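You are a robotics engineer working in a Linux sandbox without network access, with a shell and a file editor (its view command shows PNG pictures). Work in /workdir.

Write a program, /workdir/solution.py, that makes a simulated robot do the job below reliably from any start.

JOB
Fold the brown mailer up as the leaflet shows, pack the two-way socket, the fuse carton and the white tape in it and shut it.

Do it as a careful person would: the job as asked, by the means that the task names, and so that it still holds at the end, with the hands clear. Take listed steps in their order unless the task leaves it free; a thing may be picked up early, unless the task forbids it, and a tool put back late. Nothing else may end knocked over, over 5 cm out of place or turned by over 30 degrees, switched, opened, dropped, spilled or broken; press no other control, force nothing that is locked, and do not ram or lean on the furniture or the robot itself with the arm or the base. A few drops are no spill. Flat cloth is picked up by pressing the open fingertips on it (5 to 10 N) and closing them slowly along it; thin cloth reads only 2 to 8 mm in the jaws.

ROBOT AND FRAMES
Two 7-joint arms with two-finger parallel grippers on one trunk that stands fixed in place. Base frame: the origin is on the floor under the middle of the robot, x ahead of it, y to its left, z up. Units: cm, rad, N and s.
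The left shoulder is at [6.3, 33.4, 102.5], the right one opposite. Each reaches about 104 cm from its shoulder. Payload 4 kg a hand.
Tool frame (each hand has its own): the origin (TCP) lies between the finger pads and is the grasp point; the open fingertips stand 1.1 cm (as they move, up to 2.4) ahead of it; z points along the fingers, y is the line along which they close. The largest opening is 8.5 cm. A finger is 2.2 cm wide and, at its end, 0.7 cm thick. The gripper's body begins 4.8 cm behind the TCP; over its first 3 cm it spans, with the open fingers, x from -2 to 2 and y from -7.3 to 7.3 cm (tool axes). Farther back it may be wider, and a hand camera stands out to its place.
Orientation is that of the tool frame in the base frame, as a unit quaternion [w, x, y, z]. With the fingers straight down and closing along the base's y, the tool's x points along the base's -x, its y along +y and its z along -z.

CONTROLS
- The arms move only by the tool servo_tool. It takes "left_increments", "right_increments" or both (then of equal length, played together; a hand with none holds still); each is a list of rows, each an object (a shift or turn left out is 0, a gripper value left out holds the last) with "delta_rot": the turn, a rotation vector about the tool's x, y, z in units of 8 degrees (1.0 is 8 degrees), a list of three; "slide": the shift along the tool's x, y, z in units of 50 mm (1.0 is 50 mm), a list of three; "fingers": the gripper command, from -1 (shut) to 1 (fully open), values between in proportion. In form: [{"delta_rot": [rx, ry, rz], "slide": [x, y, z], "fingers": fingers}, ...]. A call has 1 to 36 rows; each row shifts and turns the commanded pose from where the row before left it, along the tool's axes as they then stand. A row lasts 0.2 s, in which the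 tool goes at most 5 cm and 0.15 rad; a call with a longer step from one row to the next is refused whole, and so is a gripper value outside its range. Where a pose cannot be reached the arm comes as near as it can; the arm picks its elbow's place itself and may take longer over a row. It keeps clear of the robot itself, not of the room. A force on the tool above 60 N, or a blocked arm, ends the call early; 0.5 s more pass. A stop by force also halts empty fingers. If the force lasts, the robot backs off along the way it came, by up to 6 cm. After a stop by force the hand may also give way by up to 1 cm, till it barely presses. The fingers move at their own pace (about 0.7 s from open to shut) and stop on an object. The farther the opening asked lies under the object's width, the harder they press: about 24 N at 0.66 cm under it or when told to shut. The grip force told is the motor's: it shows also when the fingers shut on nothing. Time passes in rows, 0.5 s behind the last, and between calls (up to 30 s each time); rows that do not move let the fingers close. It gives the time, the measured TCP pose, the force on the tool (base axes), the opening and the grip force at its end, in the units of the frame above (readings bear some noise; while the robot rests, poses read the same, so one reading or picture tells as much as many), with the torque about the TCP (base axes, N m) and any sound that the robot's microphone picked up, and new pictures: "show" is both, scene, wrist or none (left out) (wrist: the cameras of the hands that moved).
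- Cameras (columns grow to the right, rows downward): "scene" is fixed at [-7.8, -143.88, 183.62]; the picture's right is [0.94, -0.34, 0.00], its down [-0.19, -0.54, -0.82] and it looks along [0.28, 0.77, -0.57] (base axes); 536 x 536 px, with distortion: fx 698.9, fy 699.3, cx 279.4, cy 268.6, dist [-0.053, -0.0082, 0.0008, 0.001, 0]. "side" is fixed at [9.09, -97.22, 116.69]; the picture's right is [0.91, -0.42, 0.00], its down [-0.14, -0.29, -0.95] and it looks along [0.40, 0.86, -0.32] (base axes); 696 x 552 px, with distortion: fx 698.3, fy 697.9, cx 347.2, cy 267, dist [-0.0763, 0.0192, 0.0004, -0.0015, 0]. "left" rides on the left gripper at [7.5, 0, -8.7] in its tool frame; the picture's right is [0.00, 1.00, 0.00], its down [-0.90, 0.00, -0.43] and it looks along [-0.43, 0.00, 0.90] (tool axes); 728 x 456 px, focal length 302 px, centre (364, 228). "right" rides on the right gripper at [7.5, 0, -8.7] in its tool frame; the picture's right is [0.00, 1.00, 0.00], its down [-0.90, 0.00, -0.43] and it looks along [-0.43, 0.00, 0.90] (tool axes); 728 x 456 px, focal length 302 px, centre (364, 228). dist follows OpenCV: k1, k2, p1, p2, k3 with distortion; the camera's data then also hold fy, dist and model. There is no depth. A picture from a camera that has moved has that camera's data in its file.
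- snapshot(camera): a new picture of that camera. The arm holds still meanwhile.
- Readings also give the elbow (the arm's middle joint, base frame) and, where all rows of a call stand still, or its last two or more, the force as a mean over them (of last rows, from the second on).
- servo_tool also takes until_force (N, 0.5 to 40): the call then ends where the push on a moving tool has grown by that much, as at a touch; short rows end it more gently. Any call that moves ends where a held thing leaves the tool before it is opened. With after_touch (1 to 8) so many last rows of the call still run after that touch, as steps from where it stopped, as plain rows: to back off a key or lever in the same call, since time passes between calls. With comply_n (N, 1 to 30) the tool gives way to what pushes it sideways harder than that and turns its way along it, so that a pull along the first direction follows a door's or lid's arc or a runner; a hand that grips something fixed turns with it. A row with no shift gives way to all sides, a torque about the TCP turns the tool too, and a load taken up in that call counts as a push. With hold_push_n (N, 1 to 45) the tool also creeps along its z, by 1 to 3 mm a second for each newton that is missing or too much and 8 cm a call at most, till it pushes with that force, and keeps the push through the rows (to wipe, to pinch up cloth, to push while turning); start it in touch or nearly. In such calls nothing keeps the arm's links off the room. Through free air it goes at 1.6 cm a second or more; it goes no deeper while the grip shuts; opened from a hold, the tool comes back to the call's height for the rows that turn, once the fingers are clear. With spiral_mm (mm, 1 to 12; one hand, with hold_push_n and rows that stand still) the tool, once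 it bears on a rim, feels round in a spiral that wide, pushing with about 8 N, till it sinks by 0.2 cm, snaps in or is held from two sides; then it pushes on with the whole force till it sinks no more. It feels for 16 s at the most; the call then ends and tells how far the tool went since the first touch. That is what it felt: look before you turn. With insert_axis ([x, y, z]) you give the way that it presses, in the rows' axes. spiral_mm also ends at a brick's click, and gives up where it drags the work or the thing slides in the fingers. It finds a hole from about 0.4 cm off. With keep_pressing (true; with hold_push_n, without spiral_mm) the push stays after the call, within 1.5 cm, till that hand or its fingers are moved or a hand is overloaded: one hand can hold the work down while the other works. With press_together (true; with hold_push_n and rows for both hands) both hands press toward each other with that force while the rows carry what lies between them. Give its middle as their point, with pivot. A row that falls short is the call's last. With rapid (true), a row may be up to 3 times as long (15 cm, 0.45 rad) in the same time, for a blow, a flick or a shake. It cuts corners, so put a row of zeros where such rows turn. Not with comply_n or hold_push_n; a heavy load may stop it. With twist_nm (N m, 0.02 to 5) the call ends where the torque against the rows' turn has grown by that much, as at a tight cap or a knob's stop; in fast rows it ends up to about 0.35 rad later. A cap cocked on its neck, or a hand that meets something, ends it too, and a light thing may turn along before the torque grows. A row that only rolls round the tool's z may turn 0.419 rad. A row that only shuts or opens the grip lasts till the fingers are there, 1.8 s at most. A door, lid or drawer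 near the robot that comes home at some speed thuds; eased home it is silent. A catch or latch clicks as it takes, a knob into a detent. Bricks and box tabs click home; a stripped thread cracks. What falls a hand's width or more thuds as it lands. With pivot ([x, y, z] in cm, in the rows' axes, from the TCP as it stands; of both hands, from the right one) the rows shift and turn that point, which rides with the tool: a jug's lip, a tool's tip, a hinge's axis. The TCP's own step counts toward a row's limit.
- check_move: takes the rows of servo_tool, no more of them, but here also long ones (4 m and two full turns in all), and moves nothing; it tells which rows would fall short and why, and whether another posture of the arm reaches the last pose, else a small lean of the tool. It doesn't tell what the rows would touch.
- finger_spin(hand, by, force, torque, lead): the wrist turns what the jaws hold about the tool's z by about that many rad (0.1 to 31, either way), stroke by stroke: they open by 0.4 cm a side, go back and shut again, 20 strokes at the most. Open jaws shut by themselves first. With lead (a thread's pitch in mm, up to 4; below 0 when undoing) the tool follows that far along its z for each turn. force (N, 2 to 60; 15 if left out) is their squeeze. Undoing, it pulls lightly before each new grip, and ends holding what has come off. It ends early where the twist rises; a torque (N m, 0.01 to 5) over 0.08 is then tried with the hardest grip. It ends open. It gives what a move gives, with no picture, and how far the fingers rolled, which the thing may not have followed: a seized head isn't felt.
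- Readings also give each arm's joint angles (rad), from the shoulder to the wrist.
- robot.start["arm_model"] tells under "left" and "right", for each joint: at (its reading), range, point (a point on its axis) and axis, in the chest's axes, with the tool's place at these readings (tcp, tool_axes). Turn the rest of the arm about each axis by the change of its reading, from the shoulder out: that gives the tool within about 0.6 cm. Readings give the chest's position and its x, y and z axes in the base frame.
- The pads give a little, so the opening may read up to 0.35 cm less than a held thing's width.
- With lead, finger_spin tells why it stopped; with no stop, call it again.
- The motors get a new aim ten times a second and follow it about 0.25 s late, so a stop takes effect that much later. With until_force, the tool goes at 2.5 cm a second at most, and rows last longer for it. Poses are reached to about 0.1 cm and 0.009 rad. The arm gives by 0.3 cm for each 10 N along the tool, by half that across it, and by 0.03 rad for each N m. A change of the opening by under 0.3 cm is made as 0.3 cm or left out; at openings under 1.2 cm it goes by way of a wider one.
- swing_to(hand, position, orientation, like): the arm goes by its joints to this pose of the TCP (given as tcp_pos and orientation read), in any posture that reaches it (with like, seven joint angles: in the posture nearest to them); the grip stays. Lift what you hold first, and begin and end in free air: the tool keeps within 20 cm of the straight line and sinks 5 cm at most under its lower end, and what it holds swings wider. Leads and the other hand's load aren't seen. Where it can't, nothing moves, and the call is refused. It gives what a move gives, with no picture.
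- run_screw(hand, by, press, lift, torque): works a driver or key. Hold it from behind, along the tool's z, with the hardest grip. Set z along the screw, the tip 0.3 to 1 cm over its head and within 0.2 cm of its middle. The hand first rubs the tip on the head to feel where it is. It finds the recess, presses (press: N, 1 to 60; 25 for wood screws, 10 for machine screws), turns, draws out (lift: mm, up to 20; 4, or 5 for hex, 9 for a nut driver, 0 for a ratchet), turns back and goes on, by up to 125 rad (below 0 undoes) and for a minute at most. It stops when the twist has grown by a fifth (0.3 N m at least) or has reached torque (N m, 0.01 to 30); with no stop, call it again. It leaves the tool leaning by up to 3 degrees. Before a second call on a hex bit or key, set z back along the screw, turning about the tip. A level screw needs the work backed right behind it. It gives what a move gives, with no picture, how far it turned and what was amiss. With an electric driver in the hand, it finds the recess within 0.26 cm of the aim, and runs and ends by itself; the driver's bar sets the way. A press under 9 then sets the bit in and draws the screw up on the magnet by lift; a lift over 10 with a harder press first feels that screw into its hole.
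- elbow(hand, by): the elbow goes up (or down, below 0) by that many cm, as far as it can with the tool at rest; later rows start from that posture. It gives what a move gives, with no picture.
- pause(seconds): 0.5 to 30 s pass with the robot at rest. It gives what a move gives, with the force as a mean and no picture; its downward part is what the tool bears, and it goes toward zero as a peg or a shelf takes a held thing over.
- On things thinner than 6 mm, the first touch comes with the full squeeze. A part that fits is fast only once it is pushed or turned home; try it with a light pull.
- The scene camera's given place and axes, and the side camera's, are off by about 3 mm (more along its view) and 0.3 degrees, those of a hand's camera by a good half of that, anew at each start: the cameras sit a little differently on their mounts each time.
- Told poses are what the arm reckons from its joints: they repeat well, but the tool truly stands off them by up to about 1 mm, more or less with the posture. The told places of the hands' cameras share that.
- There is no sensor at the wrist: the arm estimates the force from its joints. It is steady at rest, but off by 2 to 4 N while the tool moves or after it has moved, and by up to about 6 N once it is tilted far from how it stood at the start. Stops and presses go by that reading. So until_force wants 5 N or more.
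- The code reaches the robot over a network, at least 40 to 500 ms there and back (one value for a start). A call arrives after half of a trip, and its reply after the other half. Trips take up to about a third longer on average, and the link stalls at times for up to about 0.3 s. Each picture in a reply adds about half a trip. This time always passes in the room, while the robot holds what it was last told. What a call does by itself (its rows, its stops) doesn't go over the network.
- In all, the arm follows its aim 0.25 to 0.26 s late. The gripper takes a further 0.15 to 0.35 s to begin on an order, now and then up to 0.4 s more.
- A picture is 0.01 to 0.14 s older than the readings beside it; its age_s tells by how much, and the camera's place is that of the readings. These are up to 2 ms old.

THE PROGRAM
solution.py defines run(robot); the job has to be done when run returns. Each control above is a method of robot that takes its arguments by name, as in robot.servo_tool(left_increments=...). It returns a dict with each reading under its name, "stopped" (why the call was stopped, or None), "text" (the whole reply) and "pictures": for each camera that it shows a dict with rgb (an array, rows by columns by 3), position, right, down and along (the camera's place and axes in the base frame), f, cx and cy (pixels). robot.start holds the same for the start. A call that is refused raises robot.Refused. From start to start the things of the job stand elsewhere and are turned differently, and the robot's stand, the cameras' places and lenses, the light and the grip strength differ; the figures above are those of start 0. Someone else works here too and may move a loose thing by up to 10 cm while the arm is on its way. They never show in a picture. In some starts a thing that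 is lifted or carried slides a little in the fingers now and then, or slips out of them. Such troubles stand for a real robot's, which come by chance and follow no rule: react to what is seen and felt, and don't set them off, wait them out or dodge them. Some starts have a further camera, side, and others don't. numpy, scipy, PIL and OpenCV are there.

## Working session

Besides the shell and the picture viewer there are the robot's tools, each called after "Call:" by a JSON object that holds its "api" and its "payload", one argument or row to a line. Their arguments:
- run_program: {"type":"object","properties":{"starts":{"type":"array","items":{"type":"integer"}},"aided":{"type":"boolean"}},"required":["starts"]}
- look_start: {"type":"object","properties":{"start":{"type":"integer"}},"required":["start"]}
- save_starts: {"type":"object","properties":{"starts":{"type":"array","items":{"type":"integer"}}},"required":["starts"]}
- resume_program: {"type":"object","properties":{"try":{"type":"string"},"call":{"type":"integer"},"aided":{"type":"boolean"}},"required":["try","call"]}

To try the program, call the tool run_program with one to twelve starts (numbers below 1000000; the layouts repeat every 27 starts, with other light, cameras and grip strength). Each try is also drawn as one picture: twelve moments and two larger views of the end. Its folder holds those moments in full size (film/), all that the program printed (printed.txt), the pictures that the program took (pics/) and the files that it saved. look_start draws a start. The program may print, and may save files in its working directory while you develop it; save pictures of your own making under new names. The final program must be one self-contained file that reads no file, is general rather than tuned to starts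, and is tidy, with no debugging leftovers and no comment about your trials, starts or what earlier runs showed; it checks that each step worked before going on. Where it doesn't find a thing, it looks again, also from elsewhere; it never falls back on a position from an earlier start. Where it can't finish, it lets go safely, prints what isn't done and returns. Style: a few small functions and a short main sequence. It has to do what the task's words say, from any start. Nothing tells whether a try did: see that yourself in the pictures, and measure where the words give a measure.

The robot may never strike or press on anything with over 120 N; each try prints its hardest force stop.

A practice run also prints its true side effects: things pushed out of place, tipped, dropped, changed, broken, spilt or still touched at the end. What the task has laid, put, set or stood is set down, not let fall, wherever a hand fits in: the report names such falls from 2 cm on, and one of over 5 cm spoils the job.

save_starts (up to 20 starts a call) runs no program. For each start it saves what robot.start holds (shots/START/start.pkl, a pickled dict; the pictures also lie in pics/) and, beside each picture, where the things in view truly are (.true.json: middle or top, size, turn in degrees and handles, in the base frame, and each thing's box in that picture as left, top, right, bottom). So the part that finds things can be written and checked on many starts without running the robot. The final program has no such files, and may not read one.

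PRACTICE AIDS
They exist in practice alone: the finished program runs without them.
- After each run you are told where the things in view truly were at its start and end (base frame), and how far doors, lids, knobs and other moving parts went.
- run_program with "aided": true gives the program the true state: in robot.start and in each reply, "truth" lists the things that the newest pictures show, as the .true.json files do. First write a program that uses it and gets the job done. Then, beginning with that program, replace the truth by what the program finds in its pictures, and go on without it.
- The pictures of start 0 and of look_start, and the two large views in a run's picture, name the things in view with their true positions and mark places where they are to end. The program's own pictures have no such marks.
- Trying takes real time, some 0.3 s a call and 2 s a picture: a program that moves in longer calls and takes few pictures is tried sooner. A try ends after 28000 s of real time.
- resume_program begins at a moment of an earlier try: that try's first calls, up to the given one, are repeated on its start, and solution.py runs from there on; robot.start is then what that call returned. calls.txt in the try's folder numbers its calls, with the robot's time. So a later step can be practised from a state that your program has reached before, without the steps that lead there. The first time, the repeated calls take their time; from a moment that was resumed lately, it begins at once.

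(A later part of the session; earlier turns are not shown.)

```bash
cd /workdir; cat dev/p5_lay.py dev/p7_main.py
```

```text
# ---------------------------------------------------------------- making room

FOLD_X, PIVOT_V, LID_ROOM = 44, 4.2, 2.8
UPRIGHT_REACH, FULL_REACH = 69.5, 85
GRIP_Z, CARRY = {SOCKET: 0.65, CARTON: 0.65, TAPE: 0.95}, 2.7
HAND_ROOM = [(-25.5, 25.5, -13, 13), (-30.3, 30.3, -5, 4.5), (-33, 0, 13, 29), (0, 10, -19, 0), (-18, 18, 0, 29)]


def rectangle(u0, u1, v0, v1):
    return vec((u0, v0, 0), (u1, v0, 0), (u1, v1, 0), (u0, v1, 0))


def radius_of(name):
    return np.hypot(*SIZES[name][:2]) / 2 * (0.75 if name == TAPE else 1)


def inside_table(bare):
    """How far each cell lies inside the table's top, which is spanned by the large patches of it that lie bare."""
    grid = WORKPLACE
    labels = cv2.connectedComponents(np.uint8(bare))[1]
    large = bare & (np.bincount(labels.ravel())[labels] * grid.cell ** 2 > 150)
    top = grid.cover([cv2.convexHull(np.c_[grid.x[large], grid.y[large]].astype(np.float32))[:, 0]])
    return grid.distance(np.pad(~top[1:-1, 1:-1], 1, constant_values=True))


class Scene:
    """The blank, the items, the table's top (unless it is known) and the room that other things leave on it."""

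    def __init__(self, views, inside):
        grid = WORKPLACE
        self.blank = find_blank(views)
        if not self.blank:
            raise Failed("the flat mailer is not in sight")
        covered = grid.distance(grid.cover(outlines(self.blank, {}))) < 1.5
        bare = np.max([cv2.blur(view.on(view.table, grid, 0), (3, 3)) for view in views], 0) > 0.5
        bare = grid.distance(grid.distance(~bare) > 1) < 1.1
        labels = cv2.connectedComponents(np.uint8(bare | covered))[1]
        bare &= labels == grid.at(labels, self.blank.origin)
        self.inside = inside_table(bare) if inside is None else inside
        self.near_edge = grid.x[(self.inside > 0) & (np.abs(grid.y) < 10)].min()
        self.items = {name: find_item(views, name, allowed=self.inside > 0) for name in SIZES}
        for name, item in self.items.items():
            if not item:
                raise Failed(f"the {name} is not in sight")
            covered |= grid.away(item.origin) < 5.5
        others = (self.inside > 1.2) & ~bare & ~covered
        self.room = grid.distance(others & (cv2.blur(np.float32(others), (3, 3)) > 0.7))


def swept(frames):
    return WORKPLACE.cover([frame.points(folded(name, {})) for frame in frames for name in PANELS])


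def plan_way(scene):
    """The frames through which the blank slides to a place where it can be folded, lid away from the robot."""
    start = scene.blank
    turn, least = wrap(-90 - start.yaw), min(0.8, scene.room[swept([start])].min())
    # The finger that lifts the front wall must come down either well on the table or well off it.
    places = scene.near_edge + np.r_[7.4, 8, 13.5:max(FOLD_X + 3 - scene.near_edge, 0):0.5]
    room = {x: scene.room[swept([Frame(x, 0, TABLE, -90)])].min() for x in places}
    for x in sorted(places, key=lambda x: abs(x - FOLD_X) + 6 * max(LID_ROOM - room[x], 0)):
        if room[x] < LID_ROOM / 2:
            continue
        goal = vec(x + PIVOT_V, 0, TABLE)
        for bulge in (0, 3, 6, 9):
            way = []
            for k in np.linspace(0, 1, 16 + int(abs(turn) / 4)):
                pivot = goal + (1 - k) ** 2 * (start.points((0, PIVOT_V, 0)) - goal)
                about = Frame(pivot[0] - bulge * sin(180 * k), *pivot[1:], -90 - (1 - k) * turn)
                way.append(Frame(*about.points((0, -PIVOT_V, 0)), about.yaw))
            if scene.room[swept(way)].min() >= least:
                return way
    raise Failed("there is no room to fold the mailer")


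def read_scene(job):
    """The scene and the blank's way through it, seen from one place after another until there is one."""
    for spread in SPREADS:
        try:
            scene = Scene(survey(job, spread), job.inside)
            return scene, plan_way(scene)
        except Failed as error:
            trouble = error
    raise trouble


def in_box(job, item):
    return job.walled() and np.all(np.abs(job.box.local(item.origin)[:2]) < (SIDE_U, WALL_V))


def hover_in_box(job, side, name, item):
    """A hand over an item that lies in the box, closing about along the box."""
    turn = 0 if name == TAPE else wrap(item.yaw - job.box.yaw - 90, 180)
    opening = SIZES[name][1 if abs(turn) <= 45 else 0] + (0.6 if name == TAPE else 1.2)
    return pose(*item.origin[:2], TABLE + 9, (0, 0), job.box.yaw + 90 + 180 * side + wrap(turn, 90), opening)


def hover_pose(job, side, name, item, also, crosswise):
    """A hand over an item, its camera on the side with more room. Far off, it leans about its closing line."""
    def camera_room(heading):
        camera = item.origin[:2] + 8 * vec(cos(heading), sin(heading))
        return min(WORKPLACE.at(job.room, camera), camera[0] - 15, 12) - abs(heading - bearing) / 90
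    far, bearing = job.arms.from_shoulder(side, item.origin)
    yaw, opening = bearing if name == TAPE else item.yaw, SIZES[name][1] + 2.4
    if far > UPRIGHT_REACH:
        crosswise = abs(wrap(yaw - bearing, 180)) > 45
    if crosswise:
        yaw, opening = yaw + 90, 8.5
    bearings = vec(bearing, *[job.arms.from_shoulder(side, point)[1] for point in also])
    headings = [bearing + wrap(yaw + half - bearing) for half in (0, 180)]
    heading = max((h for h in headings if np.abs(h - bearings).max() < 155), key=camera_room)
    lean = max(far - UPRIGHT_REACH, 0) / -0.6 / cos(heading - bearing) * vec(cos(heading), sin(heading))
    return pose(*item.origin[:2], TABLE + 9, lean, heading, opening)


def corner_way(start, goal, z):
    """From above one place to above another, keeping near the robot, clear of what stands at the back."""
    far, near = (start, goal) if start[0] > goal[0] else (goal, start)
    return [vec(*start[:2], z, *start[3:]), vec(near[0], far[1], z, *near[3:]), vec(*goal[:2], z, *goal[3:])]


def look_closely(job, side, name):
    """The item under a hovering hand. Where it was just seen a faint match will do, as under a lamp's glare."""
    views, known = [job.view(side)], job.items[name].origin
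    grid = around(known, 16)
    return (find_item(views, name, grid)
            or find_item(views, name, grid, allowed=grid.away(known) < 1.2, least=FAINT_SCORE))


def pick(job, side, name, also):
    """Takes an item off the table, crosswise if a finger finds no room. False if it is not there or not held."""
    arms, crosswise = job.arms, False
    for _ in range(5):
        item = job.items[name]
        hover = (hover_in_box(job, side, name, item) if in_box(job, item)
                 else hover_pose(job, side, name, item, also, crosswise))
        if np.linalg.norm(arms.told[side][:2] - hover[:2]) > 12 or abs(arms.told[side][5] - hover[5]) > 30:
            arms.go(side, *corner_way(arms.told[side], hover, TABLE + 16))
        arms.go(side, hover)
        seen = look_closely(job, side, name)
        if not seen or arms.from_shoulder(side, seen.origin)[0] > FULL_REACH:
            return False
        job.items[name], turn = seen, 0 if name == TAPE else wrap(seen.yaw - item.yaw, 180)
        if np.linalg.norm(seen.origin - item.origin) > 1.2 or abs(turn) > 10:
            continue
        height = max(GRIP_Z[name], 0.15 + 1.1 * sin(np.hypot(*hover[3:5])))
        grip = pose(*seen.origin[:2], TABLE + height, hover[3:5], hover[5] + turn, hover[6])
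        arms.go(side, shifted(grip, dz=2.8))
        if arms.go(side, grip, step=0.5, until_force=9):
            arms.go(side, *[shifted(grip, opening=0)] * 4)
            lifted = shifted(grip, dz=CARRY, opening=0)
            if arms.reading(side, "width") > 1.2 and arms.go(side, lifted, step=1, carrying=True):
                return True
        else:
            crosswise = not crosswise
        arms.go(side, *[shifted(arms.told[side], opening=hover[6])] * 4)
    return False


def carry(job, side, name, goal):
    """Takes the held item low over the table to a place, round the other things. False if it is lost."""
    def effort(end):
        return grid.at(cost, np.linspace(end[:2], bends, 30)).mean(0) * np.linalg.norm(bends - end[:2], axis=1)
    grid, held = WORKPLACE, job.arms.told[side]
    far = grid.away(job.arms.kinematics[side].points[1])
    margins = [2 * (job.room - 10), 3 * (job.inside - 4), 2 * (UPRIGHT_REACH - far), 3 * (far - 30), 3 * (grid.x - 27)]
    margins += [grid.away(item.origin) - 9 for other, item in job.items.items() if other != name]
    cost, bends = 1 + np.sum(np.minimum(margins, 0) ** 2, 0), np.c_[grid.x[::4, ::4].ravel(), grid.y[::4, ::4].ravel()]
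    bend = bends[np.argmin(effort(held) + effort(goal))]
    return job.arms.go(side, vec(*bend, *held[2:]), vec(*goal[:2], *held[2:]), step=2, carrying=True)


def find_spot(job, scene, name, keep_out):
    """A hand, and a place out of the way to which it can take the item."""
    grid, item = WORKPLACE, scene.items[name]
    margins = [keep_out - radius_of(name) - 0.7, scene.room - 7, scene.inside - 2.5, grid.x - 27]
    margins += [grid.away(other.origin) - 9 for other in scene.items.values() if other is not item]
    sides = sorted(HANDS, key=lambda side: job.arms.from_shoulder(side, item.origin)[0])
    for side in sides:
        far = grid.away(job.arms.kinematics[side].points[1])
        margin = np.min(margins + [67 - far, far - 28], 0)
        if job.arms.from_shoulder(side, item.origin)[0] < FULL_REACH and margin.max() > 0:
            merit = np.minimum(margin, 0.8) + np.minimum(scene.inside, 6) / 4 - grid.away(item.origin) / 1e3
            cell = np.unravel_index(np.argmax(merit * (margin > 0)), far.shape)
            return side, vec(grid.x[cell], grid.y[cell])
    on_the_blank = [scene.blank.points((0, v, 0))[:2] for v in (0, 9, 18)]
    return sides[0], min(on_the_blank, key=lambda p: abs(p[0] - 40) + abs(p[1]))


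def move_item(job, scene, name, keep_out):
    side, spot = find_spot(job, scene, name, keep_out)
    with trying(job):
        if pick(job, side, name, [spot]) and carry(job, side, name, spot):
            set_down(job, side, shifted(job.arms.told[side], dz=-CARRY), 1.6)
    job.arms.go(side, shifted(job.arms.told[side], dz=8, opening=6))
    job.arms.go(side, *corner_way(job.arms.told[side], pose(38, -46 * side, 0, heading=0), TABLE + 20))


def in_corner(frame, corner, side, z=-0.25, gap=0):
    """The shut fingertips in a corner between a side wall and an ear."""
    along, across = abs(sin(frame.yaw)), abs(cos(frame.yaw))
    u, v = 14.75 + 1.1 * along + 0.65 * across + gap, 5.8 + 1.1 * across + 0.65 * along + gap
    return pose(*frame.points((side * corner[0] * u, side * corner[1] * v, z)), heading=-90 * side)


def choose_corner(arms, way):
    """The two opposite corners by which the hands take the blank farthest, and that part of the way."""
    def usable(corner):
        tips = np.array([[in_corner(frame, corner, side)[:2] for side in HANDS] for frame in way])
        slants = np.abs(np.degrees(np.arctan2(*((tips[:, 0] - tips[:, 1]) * (1, -1)).T)))
        reach = [max(arms.from_shoulder(side, tip)[0] for side, tip in zip(HANDS, both)) for both in tips]
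        return np.argmin([*(slants < 72) & np.less(reach, UPRIGHT_REACH + 2), False]), -slants.max()
    corner = max([(1, 1), (1, -1), (-1, 1), (-1, -1)], key=usable)
    return corner, way[:usable(corner)[0]]


def slide_blank(job, way):
    """Pushes the blank along its way with a fingertip in each of two opposite corners."""
    def tips(frames, *place):
        return {side: [in_corner(frame, corner, side, *place) for frame in frames] for side in HANDS}
    corner, way = choose_corner(job.arms, way)
    if len(way) < 2:
        raise Failed("the blank is out of reach")
    job.arms.move(tips(way[:1], 13, 1))
    start, _ = fit_mailer([job.view(side) for side in HANDS], way[0], {})
    if np.linalg.norm(start.origin - way[0].origin) > 1.5 or abs(start.yaw - way[0].yaw) > 4:
        return
    job.arms.move(tips([start], 1.2, 1))
    job.arms.move(tips([start], -0.25, 1), step=0.5)
    job.arms.move(tips([start, *way[1:]]), step=0.8)
    job.arms.move(tips(way[-1:], 0.3, 1))
    job.arms.move(tips(way[-1:], 8, 1), step=2)
    job.box = way[-1]


def lay_out(job):
    """Takes the items out of the way and slides the blank to where it is folded."""
    arms = job.arms
    arms.move({side: [pose(*arms.told[side][:2], 110, heading=arms.told[side][5])] for side in HANDS})
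    for side in sorted(HANDS, key=lambda side: abs(arms.told[side][1])):
        arms.swing(side, pose(48, -24 * side, 110, heading=0))
    for _ in range(16):
        scene, way = read_scene(job)
        job.room, job.inside, job.items = scene.room, scene.inside, scene.items
        keep_out = WORKPLACE.distance(swept(way) | WORKPLACE.cover([way[-1].points(rectangle(*r)) for r in HAND_ROOM]))
        in_the_way = [name for name, item in scene.items.items()
                      if WORKPLACE.at(keep_out, item.origin) < radius_of(name)
                      or min(arms.from_shoulder(side, item.origin)[0] for side in HANDS) > UPRIGHT_REACH - 0.5]
        if in_the_way:
            move_item(job, scene, in_the_way[0], keep_out)
        elif job.box and np.linalg.norm(scene.blank.origin - job.box.origin) < 1 and job.box.yaw == -90 \
                and abs(wrap(scene.blank.yaw + 90)) < 2.5:
            job.box = scene.blank
            return
        else:
            with trying(job):
                slide_blank(job, way)
            stand_by(job)
    raise Failed("the mailer could not be laid out")


# ---------------------------------------------------------------- the job

def ears(name, angle):
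    return {(name, side): angle for side in HANDS}


def side_wall(side):
    return {(name, side): 90 for name in ("outer", "top", "inner")}


STEPS = [
    ("lay the blank out", lay_out),
    ("fold the front wall", fold, fold_front, {"front": 89, **ears("front ear", -20)}),
    ("fold the back wall", fold, fold_back, {"back": 89, ("wing", -1): 14, **ears("back ear", -22)}),
    ("fold the right ears", fold, fold_ears, {"front": 82, ("front ear", 1): 88, ("back ear", 1): 88}, 1),
    ("fold the left ears", fold, fold_ears, {"front": 80, ("front ear", -1): 88, ("back ear", -1): 88}, -1),
    ("square the walls up", fold, square_up, {"front": 89, ("wing", -1): -4, "lid": -12}),
    ("fold the right wall", fold, fold_side, side_wall(1), 1),
    ("fold the left wall", fold, fold_side, side_wall(-1), -1),
    ("place the box", fold, place_box, {}),
    *[(f"pack the {name}", pack, name) for name in SIZES],
    ("fold the tuck flap", fold, fold_tuck, {"tuck": 63, "lid": 0}),
    ("fold the right wing", fold, fold_wing, {("wing", 1): 92}, 1),
    ("fold the left wing", fold, fold_wing, {("wing", -1): 92}, -1),
    ("shut the lid", fold, shut_lid, {"lid": 90, "tuck": 90}),
    ("draw the hands back", stand_by)]


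def run(robot):
    job = Job(robot)
    begin(job)  #dev
    for done, (_, step, *arguments) in enumerate(STEPS):
        try:
            step(job, *arguments)
        except Exception as trouble:
            clear_hands(job)
            print(f"Stopped: {trouble}. Not done: {', '.join(name for name, *_ in STEPS[done:])}.")
            return
    print("The mailer is folded, packed and shut.")
```

```bash
cd /workdir; cat dev/p6_pack.py dev/p6b_lid.py; cat dev/dry dev/rooms.py dev/elb.py dev/all dev/final; ls; ls runs 2>/dev/null | tail -20
```

```text
# ---------------------------------------------------------------- packing

SLOTS = {SOCKET: 1, CARTON: -1, TAPE: 0}
STAGE, FRONT_V, OVER_WALL = (22, -6), -11.5, 8.3


def held_squarely(job, side, name):
    return abs(job.arms.reading(side, "width") - SIZES[name][1]) < 0.6 and np.hypot(*job.arms.told[side][3:5]) < 3


def offset_in_hand(job, side, name):
    """How far the held item stands off the fingers' middle toward the camera, from how much table it hides."""
    hand, view, along = job.arms.told[side], job.view(side), np.arange(0.5, 7, 0.1)
    columns, rows = np.int32(view.pixels(hand[:3] + (0, 0, 0.35) + np.outer(along, axes_of(hand)[:, 0]))).T
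    offset = along[0] + 0.1 * np.sum(view.table[rows, columns] < 0.5) - SIZES[name][0] / 2
    print('in hand', name, f'{offset:.2f}', Dbg.T and (vec(*Dbg.T[name]['centre']) - job.arms.measured(side)[:3]) @ axes_of(hand))  #dev
    return np.clip(offset, -1.5, 1.5) if abs(offset) > 0.7 else 0


def stage(job, side):
    """The free place beside the box where a hand turns what it holds."""
    return job.box.points((side * STAGE[0], STAGE[1], 0))


def lift_out(job, side):
    """Takes the held item out of the box over its front wall. False if it is lost."""
    u, v, low, *grip = job.box.unplace(side, job.arms.told[side])
    way = [(u, v, OVER_WALL + 1), (u, FRONT_V, OVER_WALL + 1), (u, FRONT_V, low), (STAGE[0], FRONT_V, low)]
    return job.go(side, *[vec(*point, *grip) for point in way], step=2, carrying=True)


def put_in(job, side, name):
    """Sets the held item down in the box. If it is not held squarely, it is set down beside the box instead."""
    inside, square = in_box(job, job.items[name]), held_squarely(job, side, name)
    u, offset, way = 2.8 * side * SLOTS[name], 0, []
    if not (inside and square):
        if inside and not lift_out(job, side) or not carry(job, side, name, stage(job, side)):
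            return False
        if not square:
            set_down(job, side, shifted(job.arms.told[side], dz=-CARRY), 1.6)
            return False
        offset, low, high = offset_in_hand(job, side, name), CARRY + GRIP_Z[name], OVER_WALL + GRIP_Z[name]
        way = [pose(*STAGE, low, heading=240), pose(15, FRONT_V + offset, low, heading=255),
               *[pose(u, v + offset, z, heading=270) for v, z in ((FRONT_V, low), (FRONT_V, high), (0.3, high))]]
    goal = pose(u, 0.3 + offset, CARD + GRIP_Z[name], heading=270)
    if not job.go(side, *way, shifted(goal, dz=2.3), step=3.2, carrying=True):
        return False
    return set_down(job, side, job.box.place(side, goal), 0.8 if SLOTS[name] else 0.6)


def push_aside(job, side, name):
    """Makes room for the next item, stopping short of where the lid's wing comes."""
    def fingers(u, z):
        return pose(side * SLOTS[name] * u, 0.3, z, heading=270)
    job.go(side, fingers(0, 5), fingers(-1, 5), fingers(-1, 1))
    job.go(side, fingers(6.2 - SIZES[name][1], 1), fingers(1.5, 1), step=0.6)


def look_for(job, side, name):
    """The item's frame, seen from over the box or else from high over the table."""
    now = job.box.unplace(side, job.arms.told[side])
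    job.go(side, vec(*now[:2], 14, *now[3:]))
    if np.hypot(*now[:2]) > 14 or now[5] < 200:
        job.park(side, None)
    item = None
    with trying(job):
        for u in (0, -5, 6):
            if not item:
                job.go(side, pose(u, 1.5, 14, heading=270, opening=6))
                item = find_item([job.view(side)], name, around(job.box.origin, 22), CARD)
    job.park(side, None)
    for spread in SPREADS:
        item = item or find_item(survey(job, spread), name, allowed=job.inside > 0)
    if not item:
        raise Failed(f"the {name} is not in sight")
    return item


def lies_well(job, name, item):
    """Whether an item lies in the box, clear of where the lid's flaps come."""
    length, width = vec(*SIZES[name][:2]) / 2
    corners = rectangle(-length, length, -width, width)
    u, v, _ = job.box.local(Frame(*item.origin, job.box.yaw if name == TAPE else item.yaw).points(corners)).T
    return np.abs(u).max() < 8.3 and -5 < v.min() and v.max() < 6.5


def pack(job, name):
    job.room = np.minimum(job.room, WORKPLACE.distance(WORKPLACE.cover(outlines(job.box, job.angles))))
    for _ in range(7):
        item, laid = job.items[name], False
        side = min(HANDS, key=lambda side: job.arms.from_shoulder(side, item.origin)[0])
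        if in_box(job, item):
            side = min(HANDS, key=lambda side: abs(hover_in_box(job, side, name, item)[5]))
        with trying(job):
            job.park(side, None, 6)
            laid = pick(job, side, name, [stage(job, side)]) and put_in(job, side, name)
            if laid and SLOTS[name]:
                push_aside(job, side, name)
        job.items[name] = look_for(job, side, name)
        stands_as(job, {})
        if (laid or not SLOTS[name]) and lies_well(job, name, job.items[name]):
            return
    raise Failed(f"the {name} could not be packed")


# ---------------------------------------------------------------- the lid

def on_front(opening, out=0):
    return pose(-4 + out * sin(45), -WALL_V, 4.3 + out * cos(45), (45, 0), 180, opening)


def way_to_front(opening):
    return [pose(22, -9, 13, (20, 0), 180, opening), shifted(on_front(opening, 6), 4, -4, 2),
            on_front(opening, 6), on_front(opening)]


def pinch_front(job, side):
    """Holds the box by the far half of its front wall, which also squares it up."""
    job.park(side, 180, 3.5)
    job.go(side, *way_to_front(3.5))
    job.go(side, on_front(0), on_front(0), step=0.3)


def leave_front(job, side):
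    job.go(side, on_front(2.5), *way_to_front(2.5)[::-1], step=2)


def fold_tuck(job):
    """Pinches the tuck flap from the side and turns it."""
    def grip(a, lid, opening=0, out=0):
        tip = (6.0 + out, LID + 3.5 * cos(a), 3.5 * sin(a))
        return lid_pose(lid, tip, (1, 0.15 * cos(a), 0.15 * sin(a)), (0, -sin(a), cos(a)), a + lid, opening)
    start = job.angle("tuck"), job.angle("lid")
    job.park(1, 0, 5.5)
    pinch_front(job, -1)
    job.go(1, shifted(grip(*start, 5.5, 12), dy=-8), grip(*start, 5.5, 9))
    job.go(1, grip(*start, 5.5), grip(*start), grip(*start), step=2)
    Dbg.angles.update(lid=2, tuck=60)  #dev
    job.go(1, *[grip(a, a / 5 - 12) for a in arc(start[0], 108)], step=0.5)
    job.wait(4)
    job.go(1, *[grip(a, a / 5 - 12) for a in arc(108, 63)], step=0.6)
    Dbg.angles.update(lid=0, tuck=63)  #dev
    job.go(1, grip(63, 0, 2.5), grip(63, 0, 2.5), grip(63, 0, 2.5, 10), step=2)
    leave_front(job, -1)


def fold_wing(job, side):
    """One finger sweeps the wing round, the other backs the lid."""
    def sweep(a, r=4.2):
        gap = 0.15 + max(0.65 * cos(a), 1.3 * cos(a) - 0.65 * sin(a), 0)
        front = WALL_V - r * sin(a) + gap * cos(a)
        rear = max(front, WALL_V + np.interp(a, (85, 115), (1.3, 0.15)))
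        return pose(WING_U + r * cos(a) + gap * sin(a), (front + rear) / 2, HINGE_Z + 4.6, (78, 0), 180, rear - front)
    start = shifted(sweep(0), dy=1.8)
    job.park(side, 180)
    pinch_front(job, -side)
    job.go(side, shifted(start, dx=10, dy=-4), shifted(start, dx=5))
    job.go(side, start, *map(sweep, arc(0, 157)), step=0.5)
    Dbg.angles["wing", side] = 155  #dev
    job.wait(10)
    job.go(side, *map(sweep, arc(157, 75)), step=0.6)
    Dbg.angles["wing", side] = 93  #dev
    job.go(side, shifted(sweep(75), dx=10))
    leave_front(job, -side)


def shut_lid(job):
    """One finger swings the lid down, the other steers the tuck in behind the front wall."""
    def swinging(lid, gap=0):
        lean = max(1.1 * (lid - 30), 0)
        return pose(*on_lid(lid, 1, LID - 3, -0.15 - gap) - 4.25 * vec(0, cos(lean), -sin(lean)), (0, lean), 0, 8.5)

    def pressing(lid):
        return shifted(pose(*on_lid(lid, 1, LID - 3.6, -0.15), heading=0, opening=7.5), dy=-3.75)

    def astride(lid, tuck, r=3.9):
        rear = on_lid(lid, 1, LID - r, -0.15)
        front = on_lid(lid, 1, LID + r * cos(tuck) + 0.15 * sin(tuck), r * sin(tuck) - 0.15 * cos(tuck))
        return pose(*(rear + front) / 2, (0, 90 - lid - tuck / 2), 0, np.linalg.norm(rear - front))
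    job.park(1, 15)
    job.hold(1, pose(10.4, -0.5, 5.9, (22, 0), 15), depth=1.3)
    job.park(-1, 0, 8.5)
    job.go(-1, shifted(swinging(0, 1.5), dx=18, dz=8), shifted(swinging(0, 1.5), dz=8))
    job.go(-1, swinging(0, 1.5), swinging(0, 0.5), step=2)
    job.go(-1, *map(swinging, arc(8, 50)), step=0.5)
    Dbg.angles.update(lid=50)  #dev
    job.go(-1, astride(50, 63), step=0.6)
    job.go(-1, *[astride(50, t) for t in arc(63, 121)], step=0.3)
    Dbg.angles.update(lid=67, tuck=113)  #dev
    job.go(-1, *[astride(a, 121) for a in arc(50, 66)], step=0.3)
    job.go(-1, pressing(74), step=0.4)
    Dbg.angles.update(lid=90, tuck=90)  #dev
    job.go(-1, *map(pressing, arc(74, 91)), step=0.3, until_force=20)
    job.wait(10)
    job.arms.go(-1, shifted(job.arms.told[-1], dz=6), step=0.3)
    job.park(-1, 60)
    job.let_go(1)
    job.park(1, 60)
#!/bin/bash
python3 /workdir/dev/fake.py ${1:-1} | sed 's/[lr]\/[a-z]*:\(-0.[01]\|0.[0-7]\)(\(pad\|fing\).) //g; s/[lr]\/[a-z]*:\(1\.[0-9]\|0\.[89]\)([a-z+-]*) //g; s/HANDS:\(1\.[2-9]\|2\..\)([^)]*)//' | awk 'NF>1'
import sys; sys.path.insert(0,'/workdir')
import json, numpy as np, cv2, glob, os, pickle
from solution import *
def pic(p):
    c=json.load(open(p+'.json')); c={k:np.array(v) if isinstance(v,list) else v for k,v in c.items()}; c['rgb']=cv2.imread(p+'.png')[...,::-1]; return c
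cache='/tmp/scenes2.pkl'
if not os.path.exists(cache):
    out={}
    for d in sorted(glob.glob('/workdir/runs/068_*')+glob.glob('/workdir/runs/069_*')+glob.glob('/workdir/runs/070_*')+glob.glob('/workdir/runs/075_*')):
        n=int(d.split('start')[1])
        if n in out: continue
        names=[p[:-4] for p in sorted(glob.glob(d+'/pics/*.png')) if '/000_' not in p][:4]
        try: out[n]=Scene([View(pic(p),0.0) for p in names],None)
        except Failed as e: print(n,e)
    pickle.dump(out,open(cache,'wb'))
out=pickle.load(open(cache,'rb'))
for n in sorted(out,key=lambda n:(n%27,n)):
    sc=out[n]
    r=lambda x: float(sc.room[swept([Frame(x,0,TABLE,-90)])].min())
    try: w=plan_way(sc); x=w[-1].origin[0]; s=f'x {x:.1f} room {r(x):.1f} sweep {sc.room[swept(w)].min():.1f} start {sc.room[swept(w[:1])].min():.1f}'
    except Failed as e: s=str(e)
    print(n%27,n,f'edge {sc.near_edge:.1f} room@min {r(sc.near_edge+13.5):.1f} room@44 {r(44):.1f} |',s)
import sys; sys.path.insert(0,'/workdir/dev')
import numpy as np
from data import *
from scipy.spatial.transform import Rotation as Rot
np.set_printoptions(precision=1,suppress=True,linewidth=200)
R=replies(sys.argv[1]); h=sys.argv[4]
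for i in range(int(sys.argv[2]),min(int(sys.argv[3]),len(R))):
    r=R[i]
    if h+'_elbow' not in r or r.get('pictures'): continue
    w,x,y,z=r[h+'_orientation']; a=Rot.from_quat([x,y,z,w]).as_matrix()[:,0]
    print(i,np.array(r[h+'_tcp_pos']),round(np.degrees(np.arctan2(a[1],a[0]))),'e',np.array(r[h+'_elbow']).round(),'q3 %.1f q7 %.2f'%(r[h+'_joint angles'][2],r[h+'_joint angles'][6]),(r.get('stopped') or '')[:50])
#!/bin/bash
/workdir/dev/mk p1_motion.py p2_model.py p3_see.py p3b_job.py p5_lay.py p4_fold.py p6_pack.py p6b_lid.py dbg.py d5.py p7_main.py $1
#!/bin/bash
cd /workdir/dev; cat p0_head.py p1_motion.py p2_model.py p3_see.py p3b_job.py p5_lay.py p4_fold.py p6_pack.py p6b_lid.py p7_main.py | grep -v '#dev$' | sed 's/ and not Dbg.dry//' > ../solution.py
python3 -m py_compile ../solution.py; grep -n 'Dbg' ../solution.py
__pycache__
dev
pics
runs
shots
solution.py
start0
075_start137
075_start138
075_start139
075_start140
075_start141
075_start142
076_start104
076_start106
076_start108
076_start111
076_start126
076_start137
077_start106
078_start106
079_start1080
079_start1081
079_start1082
079_start1089
079_start1097
079_start1105
```

```bash
cd /workdir; cat dev/fake.py | head -120; cat dev/lg; python3 dev/elb.py 079_start1080 150 200 left; tail -20 runs/079_start1080/printed.txt | cut -c1-250
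```

```text
"""dry run: python3 dev/fake.py START  (runs solution.py against ideal kinematics, prints clearances)"""
import sys,pickle,json,glob,os,numpy as np,importlib.util
from scipy.spatial import ConvexHull,cKDTree
from scipy.spatial.transform import Rotation as Rot
os.chdir('/tmp')
sp=importlib.util.spec_from_file_location('S','/workdir/solution.py'); S=importlib.util.module_from_spec(sp); sp.loader.exec_module(S)
def surf(P,d=0.35):
    P=np.array(P,float); H=ConvexHull(P); o=[]
    for a,b,c in P[H.simplices]:
        n=int(max(np.linalg.norm(b-a),np.linalg.norm(c-a),np.linalg.norm(c-b))/d)+1
        i,j=np.mgrid[:n+1,:n+1]; m=i+j<=n
        o.append(a+np.outer(i[m]/n,b-a)+np.outer(j[m]/n,c-a))
    o=np.vstack(o); return o[np.unique(np.round(o/(d*0.7)),axis=0,return_index=True)[1]]
def link(pts,r,hx):
    return [(x,y+r*np.cos(t),z+r*np.sin(t)) for y,z in pts for t in np.arange(8)*np.pi/4 for x in (-hx,hx)]
def cyl(r,z0,z1): return [(r*np.cos(t),r*np.sin(t),z) for t in np.arange(16)*np.pi/8 for z in (z0,z1)]
CACHE={}
def hand(w):
    w=round(w*4)/4
    if w in CACHE: return CACHE[w]
    Z=13.84; th=np.arcsin((w/2+0.75-1.32)/5.75); py,pz=1.32+5.75*np.sin(th),6.09+5.75*np.cos(th); tip=pz+4.45
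    da=np.radians(40.06)-th-np.radians(6.7); cy,cz=3.06+3.17*np.cos(da),5.49+3.17*np.sin(da)
    parts={}
    for s,n in ((1,'+'),(-1,'-')):
        M=np.array([1,s,1])
        parts['pad'+n]=np.array([(x,y,z) for x in (-1.1,1.1) for y in (w/2,w/2+0.65) for z in (tip,tip-3.75)])*M
        parts['fing'+n]=np.array(link([(py,pz),(py+1.8,pz-0.65)],0.6,1.35)+[(x,y,tip-0.65) for x in (-0.8,0.8) for y in (w/2+0.6,w/2+1.22)])*M
        parts['coup'+n]=np.array(link([(py+1.8,pz-0.65),(cy,cz)],0.62,1.35))*M
        parts['driv'+n]=np.array(link([(3.06,5.49),(cy,cz)],0.65,1.35))*M
        parts['knuck'+n]=np.array(link([(1.32,6.09),(py,pz)],0.6,1.95))*M
    parts['base']=cyl(3.75,-1,3)+[(x,y,z) for x in (-3,3) for y in (-4.2,4.2) for z in (4,6.3)]+[(x,y,7.5) for x in (-1.9,1.9) for y in (-2,2)]
    parts['wrist']=cyl(4.6,-21,-1)
    Rc=Rot.from_euler('y',-25.5,degrees=True).as_matrix()
    parts['cam']=[np.array([7.5,0,Z-8.7])+Rc@np.array([x,y,z]) for x in (-2.1,2.1) for y in (-2.1,2.1) for z in (0,-2.4)]+[(3.5,y,1) for y in (-1,1)]
    parts['vis']=[(x,y,z) for x in (3,7.2) for y in (-4.5,4.5) for z in (-1.5,-4.5)]
    P=[surf(v,0.2 if k[:3] in('pad','fin') else 0.35 if k not in('wrist','vis') else 0.7)-[0,0,Z] for k,v in parts.items()]
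    N=np.concatenate([[k]*len(p) for k,p in zip(parts,P)]); CACHE[w]=np.vstack(P),N
    return CACHE[w]
def panel_cloud(angles):
    import cv2
    out={}
    for n,(_,_,_,o) in S.PANELS.items():
        o=np.array(o,np.float32); g=np.mgrid[o[:,0].min():o[:,0].max():0.2,o[:,1].min():o[:,1].max():0.2].reshape(2,-1).T
        g=g[[cv2.pointPolygonTest(o,(float(a),float(b)),False)>=0 for a,b in g]]
        e=np.vstack([np.linspace(a,b,int(np.linalg.norm(b-a)/0.2)+2) for a,b in zip(o,np.roll(o,-1,0))])
        out[n]=np.vstack([g,e])
    return out
FLAT=panel_cloud({})
FROM=int(os.environ.get('FROM',0))
TO=int(os.environ.get('TO',9999))
LOW=[]
def where():
    import traceback
    return '>'.join(f"{f.name}{f.lineno if i==0 else ''}" for i,f in enumerate([f for f in traceback.extract_stack() if f.filename.endswith('solution.py') and f.name not in('run','dmove','move','go','both','call','g')]))
class Fake:
    class Refused(Exception): pass
    def __init__(s,n):
        s.start=pickle.load(open(f'/workdir/shots/{n}/start.pkl','rb')); s.t=0
        s.K={k:S.Kinematics(s.start,k) for k in S.HANDS}; s.q={k:s.K[k].at.copy() for k in S.HANDS}
        s.T={k:list(S.read_tool(s.start,k)) for k in S.HANDS}; s.w={k:8.5 for k in S.HANDS}; s.n=0; s.key=None
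        t=[x for f in glob.glob(f'/workdir/shots/{n}/pics/*.true.json') for x in (lambda t:t if isinstance(t,list) else t['things'])(json.load(open(f)))]
        s.start['truth']=[x for x in t if 'now' not in x]
    def reply(s):
        r={'stopped':None,'text':'','t':s.t,'pictures':{}}
        for k,h in S.HANDS.items():
            r.update({h+'_tcp_pos':s.T[k][0],h+'_orientation':np.roll(Rot.from_matrix(s.T[k][1]).as_quat(),1),h+'_force':[0,0,0],h+"_width":max(s.w[k],4.1),h+'_joint angles':s.q[k],h+'_grip_force':0})
        return r
    def follow(s,k):
        K,q=s.K[k],s.q[k]; tcp,tool=s.T[k]
        for i in range(12):
            at,ax,pts,axes=K.forward(q); e=np.r_[(tcp-at)/30,Rot.from_matrix(tool@ax.T).as_rotvec()]
            if np.linalg.norm(e)<2e-3: break
            J=np.vstack([np.cross(axes,at-pts).T/30,axes.T]); q=np.clip(q+J.T@np.linalg.solve(J@J.T+1e-3*np.eye(6),e),*K.limits.T)
        s.q[k]=q; return np.linalg.norm(e)
    def panels(s):
        A=S.Dbg.angles; b=S.Dbg.box; key=(repr(A),tuple(b.origin) if b else 0)
        if key!=s.key:
            s.key=key; s.trees={}
            if b:
                for n in S.PANELS:
                    P=S.folded(n,A,FLAT[n])
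                    if P[:,2].max()>0.5: s.trees[n]=cKDTree(b.points(P))
        return s.trees
    def check(s,moving,best):
        C={}
        for k in S.HANDS:
            P,N=hand(s.w[k]); C[k]=P@s.T[k][1].T+s.T[k][0],N
        for k in S.HANDS: LOW.append((s.n,C[k][0][C[k][0][:,2]<75.0]))
        def put(key,d,info):
            if d<best.get(key,(1e9,))[0]: best[key]=(d,info)
        d,i=cKDTree(C[1][0]).query(C[-1][0],distance_upper_bound=2.5); j=d.argmin()
        if d[j]<2.5: put('HANDS',d[j],f"l.{C[-1][1][j]}/r.{C[1][1][i[j]]}")
        for k in S.HANDS:
            P,N=C[k]; m=np.array([n[:3] not in('pad','fin') for n in N]); h=S.HANDS[k][0]
            j=P[m,2].argmin()
            if P[m,2][j]<73: put(h+'/table',P[m,2][j]-72,N[m][j])
            for n,t in s.panels().items():
                d,_=t.query(P,distance_upper_bound=1.2); j=d.argmin()
                if d[j]<1.2: put(h+'/'+(n if isinstance(n,str) else 'rl'[n[1]<0]+n[0].replace(' ','')),d[j]-0.15,N[j])
    def servo_tool(s,**k):
        R={side:k[h+'_increments'] for side,h in S.HANDS.items() if h+'_increments' in k}; best={}; n=len(list(R.values())[0]); bad={}
        for i in range(n):
            for side,rows in R.items():
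                r=rows[i]; p,A=s.T[side]; sl=np.array(r['slide'])*5; ro=np.radians(np.array(r['delta_rot'])*8)
                if np.linalg.norm(sl)>5 or np.linalg.norm(ro)>(0.419 if np.hypot(*ro[:2])<1e-6 else 0.15): print('ROW TOO LONG',sl,ro)
                s.T[side]=[p+A@sl,A@Rot.from_rotvec(ro).as_matrix()]; s.w[side]=(r["fingers"]+1)*4.25
                e=s.follow(side); m=np.minimum(s.q[side]-s.K[side].limits[:,0],s.K[side].limits[:,1]-s.q[side])
                if e>0.01 or m.min()<0.12: bad[S.HANDS[side][0]]=f"j{m.argmin()+1}={s.q[side][m.argmin()]:.2f}"+(' UNREACHED' if e>0.01 else '')
            if FROM<=s.n<=TO and (i%max(1,n//6)==0 or i==n-1): s.check(R,best)
        s.t+=0.2*n+0.7; s.n+=1
        if best or bad: print(f"#{s.n}:{where()}",*[f"{k}:{v[0]:.1f}({v[1]})" for k,v in best.items()],bad or '')
        return s.reply()
    def swing_to(s,hand,position,orientation,like):
        k=1 if hand=='right' else -1; s.q[k]=np.array(like); s.T[k]=[np.array(position),Rot.from_quat(np.roll(orientation,-1)).as_matrix()]; s.n+=1; s.t+=8
        return s.reply()
    def snapshot(s,camera): s.n+=1; return {'pictures':{}}
    def pause(s,seconds): s.n+=1; s.t+=seconds; return s.reply()
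if __name__=='__main__':
    f=Fake(int(sys.argv[1])); S.Dbg.mute=True; S.Dbg.dry=True; S.note(f.start); 
    try: S._run(f)
#!/bin/bash
# lg RUN : condensed log
for d in /workdir/runs/$1*; do echo "== $(basename $d)"; grep -vE "^prise|^pressed|heard: click, click$|read_scene|find_spot|put_in True" $d/log.txt | sed -E 's/ M\(.*//; s/two-way //; s/fuse //; s/white //; s/the commanded pose.*//' | awk -v all="$2" '/LOOK ok/ && all=="" {next} {print}' | cut -c1-170; done
150 [35.7  1.6 75.3] -179 e [ 36.  22. 130.] q3 -0.7 q7 1.57 
151 [35.7  1.5 74.6] -179 e [ 36.  22. 130.] q3 -0.7 q7 1.55 
152 [35.7  1.5 74.4] -179 e [ 36.  21. 130.] q3 -0.7 q7 1.55 
153 [35.7  1.5 74.4] -179 e [ 36.  21. 130.] q3 -0.6 q7 1.54 
154 [35.7  1.5 74.4] -179 e [ 36.  21. 130.] q3 -0.6 q7 1.55 
155 [35.7  1.5 74.4] -179 e [ 36.  21. 130.] q3 -0.6 q7 1.54 
156 [35.7  1.5 74.4] -179 e [ 36.  21. 130.] q3 -0.6 q7 1.54 
157 [35.7  1.5 74.4] -179 e [ 36.  21. 130.] q3 -0.6 q7 1.55 
158 [35.7  1.5 74.4] -179 e [ 36.  21. 130.] q3 -0.6 q7 1.55 
159 [35.7  1.5 74.4] -179 e [ 36.  21. 130.] q3 -0.6 q7 1.55 
160 [35.7  1.5 74.4] -179 e [ 36.  21. 130.] q3 -0.6 q7 1.55 
161 [35.7  1.5 74.4] -179 e [ 36.  21. 130.] q3 -0.6 q7 1.55 
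162 [35.7  1.5 74.4] -179 e [ 36.  21. 130.] q3 -0.6 q7 1.55 
163 [35.7  1.6 86.5] -179 e [ 31.  27. 135.] q3 -0.9 q7 1.73 
164 [35.7  1.6 86.4] -179 e [ 32.  27. 135.] q3 -0.9 q7 1.73 
165 [32.9 26.5 86.4] -149 e [ 19.  40. 142.] q3 -0.9 q7 1.85 
166 [ 36.1  21.3 102.4] 91 e [  7.  34. 144.] q3 -0.1 q7 -1.53 
169 [ 36.1  21.3 102.4] 91 e [  7.  34. 145.] q3 -0.1 q7 -1.52 
170 [ 36.1  21.3 102.4] 91 e [  7.  34. 145.] q3 -0.1 q7 -1.52 
171 [33.  26.5 94.4] 91 e [  9.  33. 144.] q3 -0.2 q7 -1.83 
172 [33.  26.5 94.5] 91 e [  9.  33. 144.] q3 -0.2 q7 -1.83 
173 [33.  26.5 94.5] 91 e [  9.  33. 144.] q3 -0.2 q7 -1.83 
174 [32.9 26.5 86.4] -58 e [ 17.  35. 143.] q3 -0.4 q7 0.56 
175 [33.  26.4 86.4] 2 e [ 16.  33. 143.] q3 -0.2 q7 -0.34 
176 [33.  26.4 86.4] 2 e [ 16.  33. 143.] q3 -0.2 q7 -0.34 
177 [32.9 26.4 86.4] 2 e [ 16.  33. 143.] q3 -0.2 q7 -0.34 
178 [32.9 26.4 86.4] 2 e [ 16.  33. 143.] q3 -0.2 q7 -0.34 
179 [47.3 17.  78.7] 2 e [ 33.  63. 114.] q3 -0.8 q7 0.74 
180 [38.7  8.3 76. ] 20 e [30. 66. 91.] q3 -1.1 q7 0.83 
181 [38.7  8.3 75.9] 20 e [30. 66. 91.] q3 -1.1 q7 0.83 
182 [38.2 12.9 75.9] 11 e [ 28.  69. 102.] q3 -1.0 q7 0.90 
183 [37.9 21.  78.9] 11 e [ 22.  71. 112.] q3 -0.9 q7 0.87 
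184 [25.3 16.2 78.7] 2 e [ 9. 67. 78.] q3 -1.5 q7 -1.01 
185 [25.3 16.2 78.6] 1 e [ 9. 67. 78.] q3 -1.5 q7 -1.01 
186 [25.3 16.2 78.6] 1 e [ 9. 67. 78.] q3 -1.5 q7 -1.01 
187 [25.1 21.5 84.3] 2 e [ 6. 74. 92.] q3 -1.5 q7 -0.76 
188 [25.1 21.5 84.3] 1 e [ 6. 74. 92.] q3 -1.5 q7 -0.76 
189 [25.1 26.8 85.3] 2 e [ 10.  70. 122.] q3 -1.5 q7 -0.76 
190 [25.1 26.8 85.3] 2 e [ 10.  70. 122.] q3 -1.5 q7 -0.76 
191 [25.  30.3 93.2] 2 e [  2.  70. 122.] q3 -1.9 q7 -0.61 
Trouble: a pose is out of reach
Stopped: a pose is out of reach. Not done: fold the left ears, square the walls up, fold the right wall, fold the left wall, place the box, pack the two-way socket, pack the fuse carton, pack the white tape, fold the tuck flap, fold the right wing, f
```

```bash
cd /workdir; cat dev/dbg.py dev/d5.py; dev/final; (OMP_NUM_THREADS=1 timeout 550 python3 dev/lookreg.py | tail -40)
```

```text
# ---- development only
np.set_printoptions(precision=2,suppress=True,linewidth=200)
class Dbg:
    T={}; last=set(); fresh=set(); box=None; quiet=False; angles={}; dry=False; tag=''
def note(r):
    if 'truth' in r:
        Dbg.fresh=set()
        for t in r['truth']:
            n=t['name'].replace('brown mailer ',''); Dbg.T[n]=t; Dbg.fresh.add(n)
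def true_box():
    m=Dbg.T['brown mailer']; yaw=m['yaw']
    return Frame(*m['centre'][:2],72.0,yaw)
ABBR={'lid':'lid','tuck flap':'tuck','left lid wing':'lwing','right lid wing':'rwing'}
def state():
    if not Dbg.T: return ''
    m=Dbg.T['brown mailer']; b=Dbg.box or true_box()
    o=[f"{ABBR.get(n,''.join(w[0] for w in n.split()))}={t['now']:.0f}" for n,t in sorted(Dbg.T.items()) if 'now' in t and n in Dbg.fresh and abs(t['now'])>1.5]
    c=b.local(m['centre'])
    return f"M({c[0]:.1f},{c[1]:.1f}) y{wrap(m['yaw']-b.yaw):.0f}"+(f" tilt{m['tilt']}" if m['tilt'] else '')+' '+' '.join(o)
_move=Arms.move
def dmove(self,ways,step=4.0,tag='',**k):
    Dbg.tag=tag; ok=_move(self,ways,step,**k); note(self.reply)
    R=turn3((0,0,1),(Dbg.box.yaw if Dbg.box else -90))
    if not ok: print('  !!',[l[:220] for l in self.reply['text'].split('\n') if 'out of reach' in l or 'stopped' in l])
    snd=[l for l in self.reply['text'].split('\n') if 'sound' in l or 'click' in l or 'thud' in l]
    st=state(); new=[w for w in st.split() if w not in Dbg.last]; Dbg.last={w for w in Dbg.last if w.split('=')[0].split('(')[0].rstrip('-0123456789') not in [x.split('=')[0].split('(')[0].rstrip('-0123456789') for x in new]}|set(new)
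    big=max(np.linalg.norm(self.reading(s,'force')) for s in ways)>5
    if (not Dbg.quiet and (new or big)) or tag or snd:
        o=[]
        for s in ways:
            e=(self.measured(s)[:3]-ways[s][-1][:3])@R; F=self.reading(s,'force')@R
            o.append(f"{HANDS[s][0]} e({e[0]:.2f},{e[1]:.2f},{e[2]:.2f}) F({F[0]:.0f},{F[1]:.0f},{F[2]:.0f})"+(f" w{float(self.reading(s,'width')):.2f}" if ways[s][-1][6]<8.4 and float(self.reading(s,'width'))>0.05 else ''))
        print(f"#{Dbg.n}",tag,*o,*new,*snd)
    return ok
Arms.move=dmove
def snap(arms,*cams):
    for c in cams:
        r=arms.robot.snapshot(camera=c); note(r)
    print('snap',state())
def joints(arms): print('q',arms.reading(-1,'joint angles'),arms.reading(1,'joint angles'))
import pickle,os
class Replay:
    def __init__(s,robot):
        s.r=robot; s.Refused=robot.Refused; s.log=[]; s.old=[]; s.f=open('replies.pkl','wb')
        if RESUME:
            f=open(f'/workdir/runs/{RESUME[0]}/replies.pkl','rb')
            s.old=[pickle.load(f) for _ in range(RESUME[1]+1)]
            s.start=s.old.pop(0); Dbg.mute=True
        else: s.start=robot.start
        s.n=0; s.keep(s.start)
    def keep(s,r): pickle.dump(r,s.f); s.f.flush()
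    def __getattr__(s,name):
        def call(**k):
            s.n+=1
            if s.old: r=s.old.pop(0)
            else:
                Dbg.mute=False
                try: r=getattr(s.r,name)(**k)
                except s.Refused as e: r={'refused':str(e)}
            s.keep(r); Dbg.n=s.n
            if 'refused' in r: raise s.Refused(r['refused'])
            note(r)
            return r
        return call
Dbg.mute=False; Dbg.n=0
_print=print
def print(*a,**k):
    if not Dbg.mute:
        with open('log.txt','a') as f: _print(*a,file=f)
        if str(a[0]).startswith(('Trouble','Stopped','The mailer')): _print(*a)

def assume(**a):
    for k,v in a.items():
        k=k.replace('_',' '); Dbg.angles[(k[2:],1 if k[0]=='r' else -1) if k[1]==' ' else k]=v

# ---- dev tracing
def trace(name,fmt):
    f=globals()[name]
    def g(*a,**k):
        try: r=f(*a,**k)
        except Failed as e: print(f'#{Dbg.n}',name,'FAILED',e); raise
        try: print(f'#{Dbg.n}',name,fmt(r,*a,**k))
        except Exception as e: print(name,'fmt',e)
        return r
    globals()[name]=g
def fr(f): return 'None' if f is None else f'({f.origin[0]:.1f},{f.origin[1]:.1f},{f.yaw:.0f})'
def err(f,name):
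    if name not in Dbg.T or f is None: return ''
    t=Dbg.T[name]; return f" e({f.origin[0]-t['centre'][0]:.2f},{f.origin[1]-t['centre'][1]:.2f},{0 if name==TAPE else wrap(f.yaw-t['yaw'],180):.1f})"
trace('read_scene',lambda r,job:fr(r[0].blank)+err(r[0].blank,'brown mailer')+f' edge {r[0].near_edge:.0f} '+' '.join(n[:4]+fr(i) for n,i in r[0].items.items()))
trace('pick',lambda r,job,side,name,*a,**k:f'{HANDS[side]} {name} {r} w={float(job.arms.reading(side,"width")):.2f}')
trace('find_spot',lambda r,*a:f'{r[0]} {r[1].round()}')
trace('slide_blank',lambda r,job,way:fr(way[0])+fr(way[-1])+fr(job.box))
trace('look_for',lambda r,job,side,name:f'{name} {job.box.local(r.origin)[:2]} {r.yaw:.0f}'+err(r,name))
trace('put_in',lambda r,*a:f'{r}')
def short(n): return n if isinstance(n,str) else 'rl'[n[1]<0]+''.join(w[0] for w in n[0].split())
def report(job,frame,seen,wanted,c,good):
    print(f'#{Dbg.n} LOOK','ok' if good else 'BAD',*[f'{short(n)}:{seen[n]:.0f}' for n in {'lid':0,**wanted}],f'{c:.2f} fit',err(frame,'brown mailer') or fr(frame),'box',err(job.box,'brown mailer') or fr(job.box),state())
    Dbg.box=job.box; Dbg.angles.update(wanted)
def begin(job):
    Dbg.quiet=True; Dbg.job=job
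    if Dbg.dry: go_dry()
def go_dry():
    global find_item,fit_mailer,cover,offset_in_hand,lies_well
    Job.view=lambda s,side,**k:s.robot.snapshot(camera='x')
    def lay(job):
        job.arms.move({s:[pose(*job.arms.told[s][:2],110,heading=job.arms.told[s][5])] for s in HANDS})
        for s in sorted(HANDS,key=lambda s:abs(job.arms.told[s][1])): job.arms.swing(s,pose(48,-24*s,110,heading=0))
        stand_by(job); job.box=Dbg.box=Frame(float(os.environ.get('X',44)),0,72,-90); job.room=WORKPLACE.x*0+20
        job.items={SOCKET:Frame(*eval(os.environ.get('S','67,-23,72,100'))),CARTON:Frame(*eval(os.environ.get('C','50,-35,72,-60'))),TAPE:Frame(*eval(os.environ.get('T','70,37,72,0')))}
    STEPS[0]=('lay',lay)
    find_item=lambda v,n,*a,**k:Dbg.job.items[n]
    offset_in_hand=lambda *a:0
    lies_well=lambda *a:True
    fit_mailer=lambda v,f,a,free:(f,{'lid':0,**a})
    cover=lambda *a:(1,1)
WRONG ('079_start1089', 'fold the left wing', 'true', False, np.float64(0.33776254109615594), {'lid': 1, 'lw': 70})
WRONG ('079_start1105', 'fold the right wing', 'undone', True, np.float64(0.18866920432481826), {'lid': 2, 'rw': 150})
fold the front wall   true   n=6 e<=0.36 lid:0..0 front:90..91 rfe:-25..-19 lfe:-25..-21
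fold the back wall    true   n=6 e<=0.40 lid:0..4 back:89..91 lw:9..14 rbe:-24..-18 lbe:-27..-21
fold the back wall    undone n=6 e<=0.34 lid:-1..1 back:0..0 lw:-2..4 rbe:-3..6 lbe:-3..4
fold the right ears   true   n=6 e<=0.30 lid:-13..-7 front:75..82 rfe:88..88 rbe:88..88
fold the right ears   undone n=6 e<=0.31 lid:3..5 front:78..85 rfe:-26..-18 rbe:-23..-18
fold the left ears    true   n=5 e<=0.27 lid:-13..-7 front:76..83 lfe:88..88 lbe:88..88
fold the left ears    undone n=5 e<=0.22 lid:-14..-7 front:78..84 lfe:-29..-21 lbe:-29..-26
square the walls up   true   n=5 e<=0.30 lid:-16..-13 front:90..93 lw:-6..0
fold the right wall   true   n=5 e<=0.26 lid:-17..-12 ro:90..110 rt:90..90 ri:90..90
fold the right wall   undone n=5 e<=0.23 lid:-15..-13 ro:-13..2 rt:-2..38 ri:-1..341
fold the left wall    true   n=5 e<=0.22 lid:-14..-11 lo:90..97 lt:90..90 li:90..90
fold the left wall    undone n=5 e<=0.22 lid:-17..-12 lo:-1..2 lt:-49..2 li:0..44
place the box         true   n=5 e<=0.36 lid:-14..-11
fold the tuck flap    true   n=5 e<=0.39 lid:0..3 tuck:55..61
fold the tuck flap    undone n=5 e<=0.44 lid:-14..-10 tuck:-8..-1
fold the right wing   true   n=5 e<=0.32 lid:1..2 rw:90..94
fold the right wing   undone n=5 e<=0.27 lid:2..3 rw:3..150
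fold the left wing    true   n=5 e<=0.34 lid:0..2 lw:70..100
fold the left wing    undone n=5 e<=0.24 lid:1..2 lw:-3..1
shut the lid          true   n=5 e<=0.39 lid:90..90 tuck:90..90
shut the lid          undone n=5 e<=0.21 lid:1..2 tuck:55..61
112.4370346069336
```

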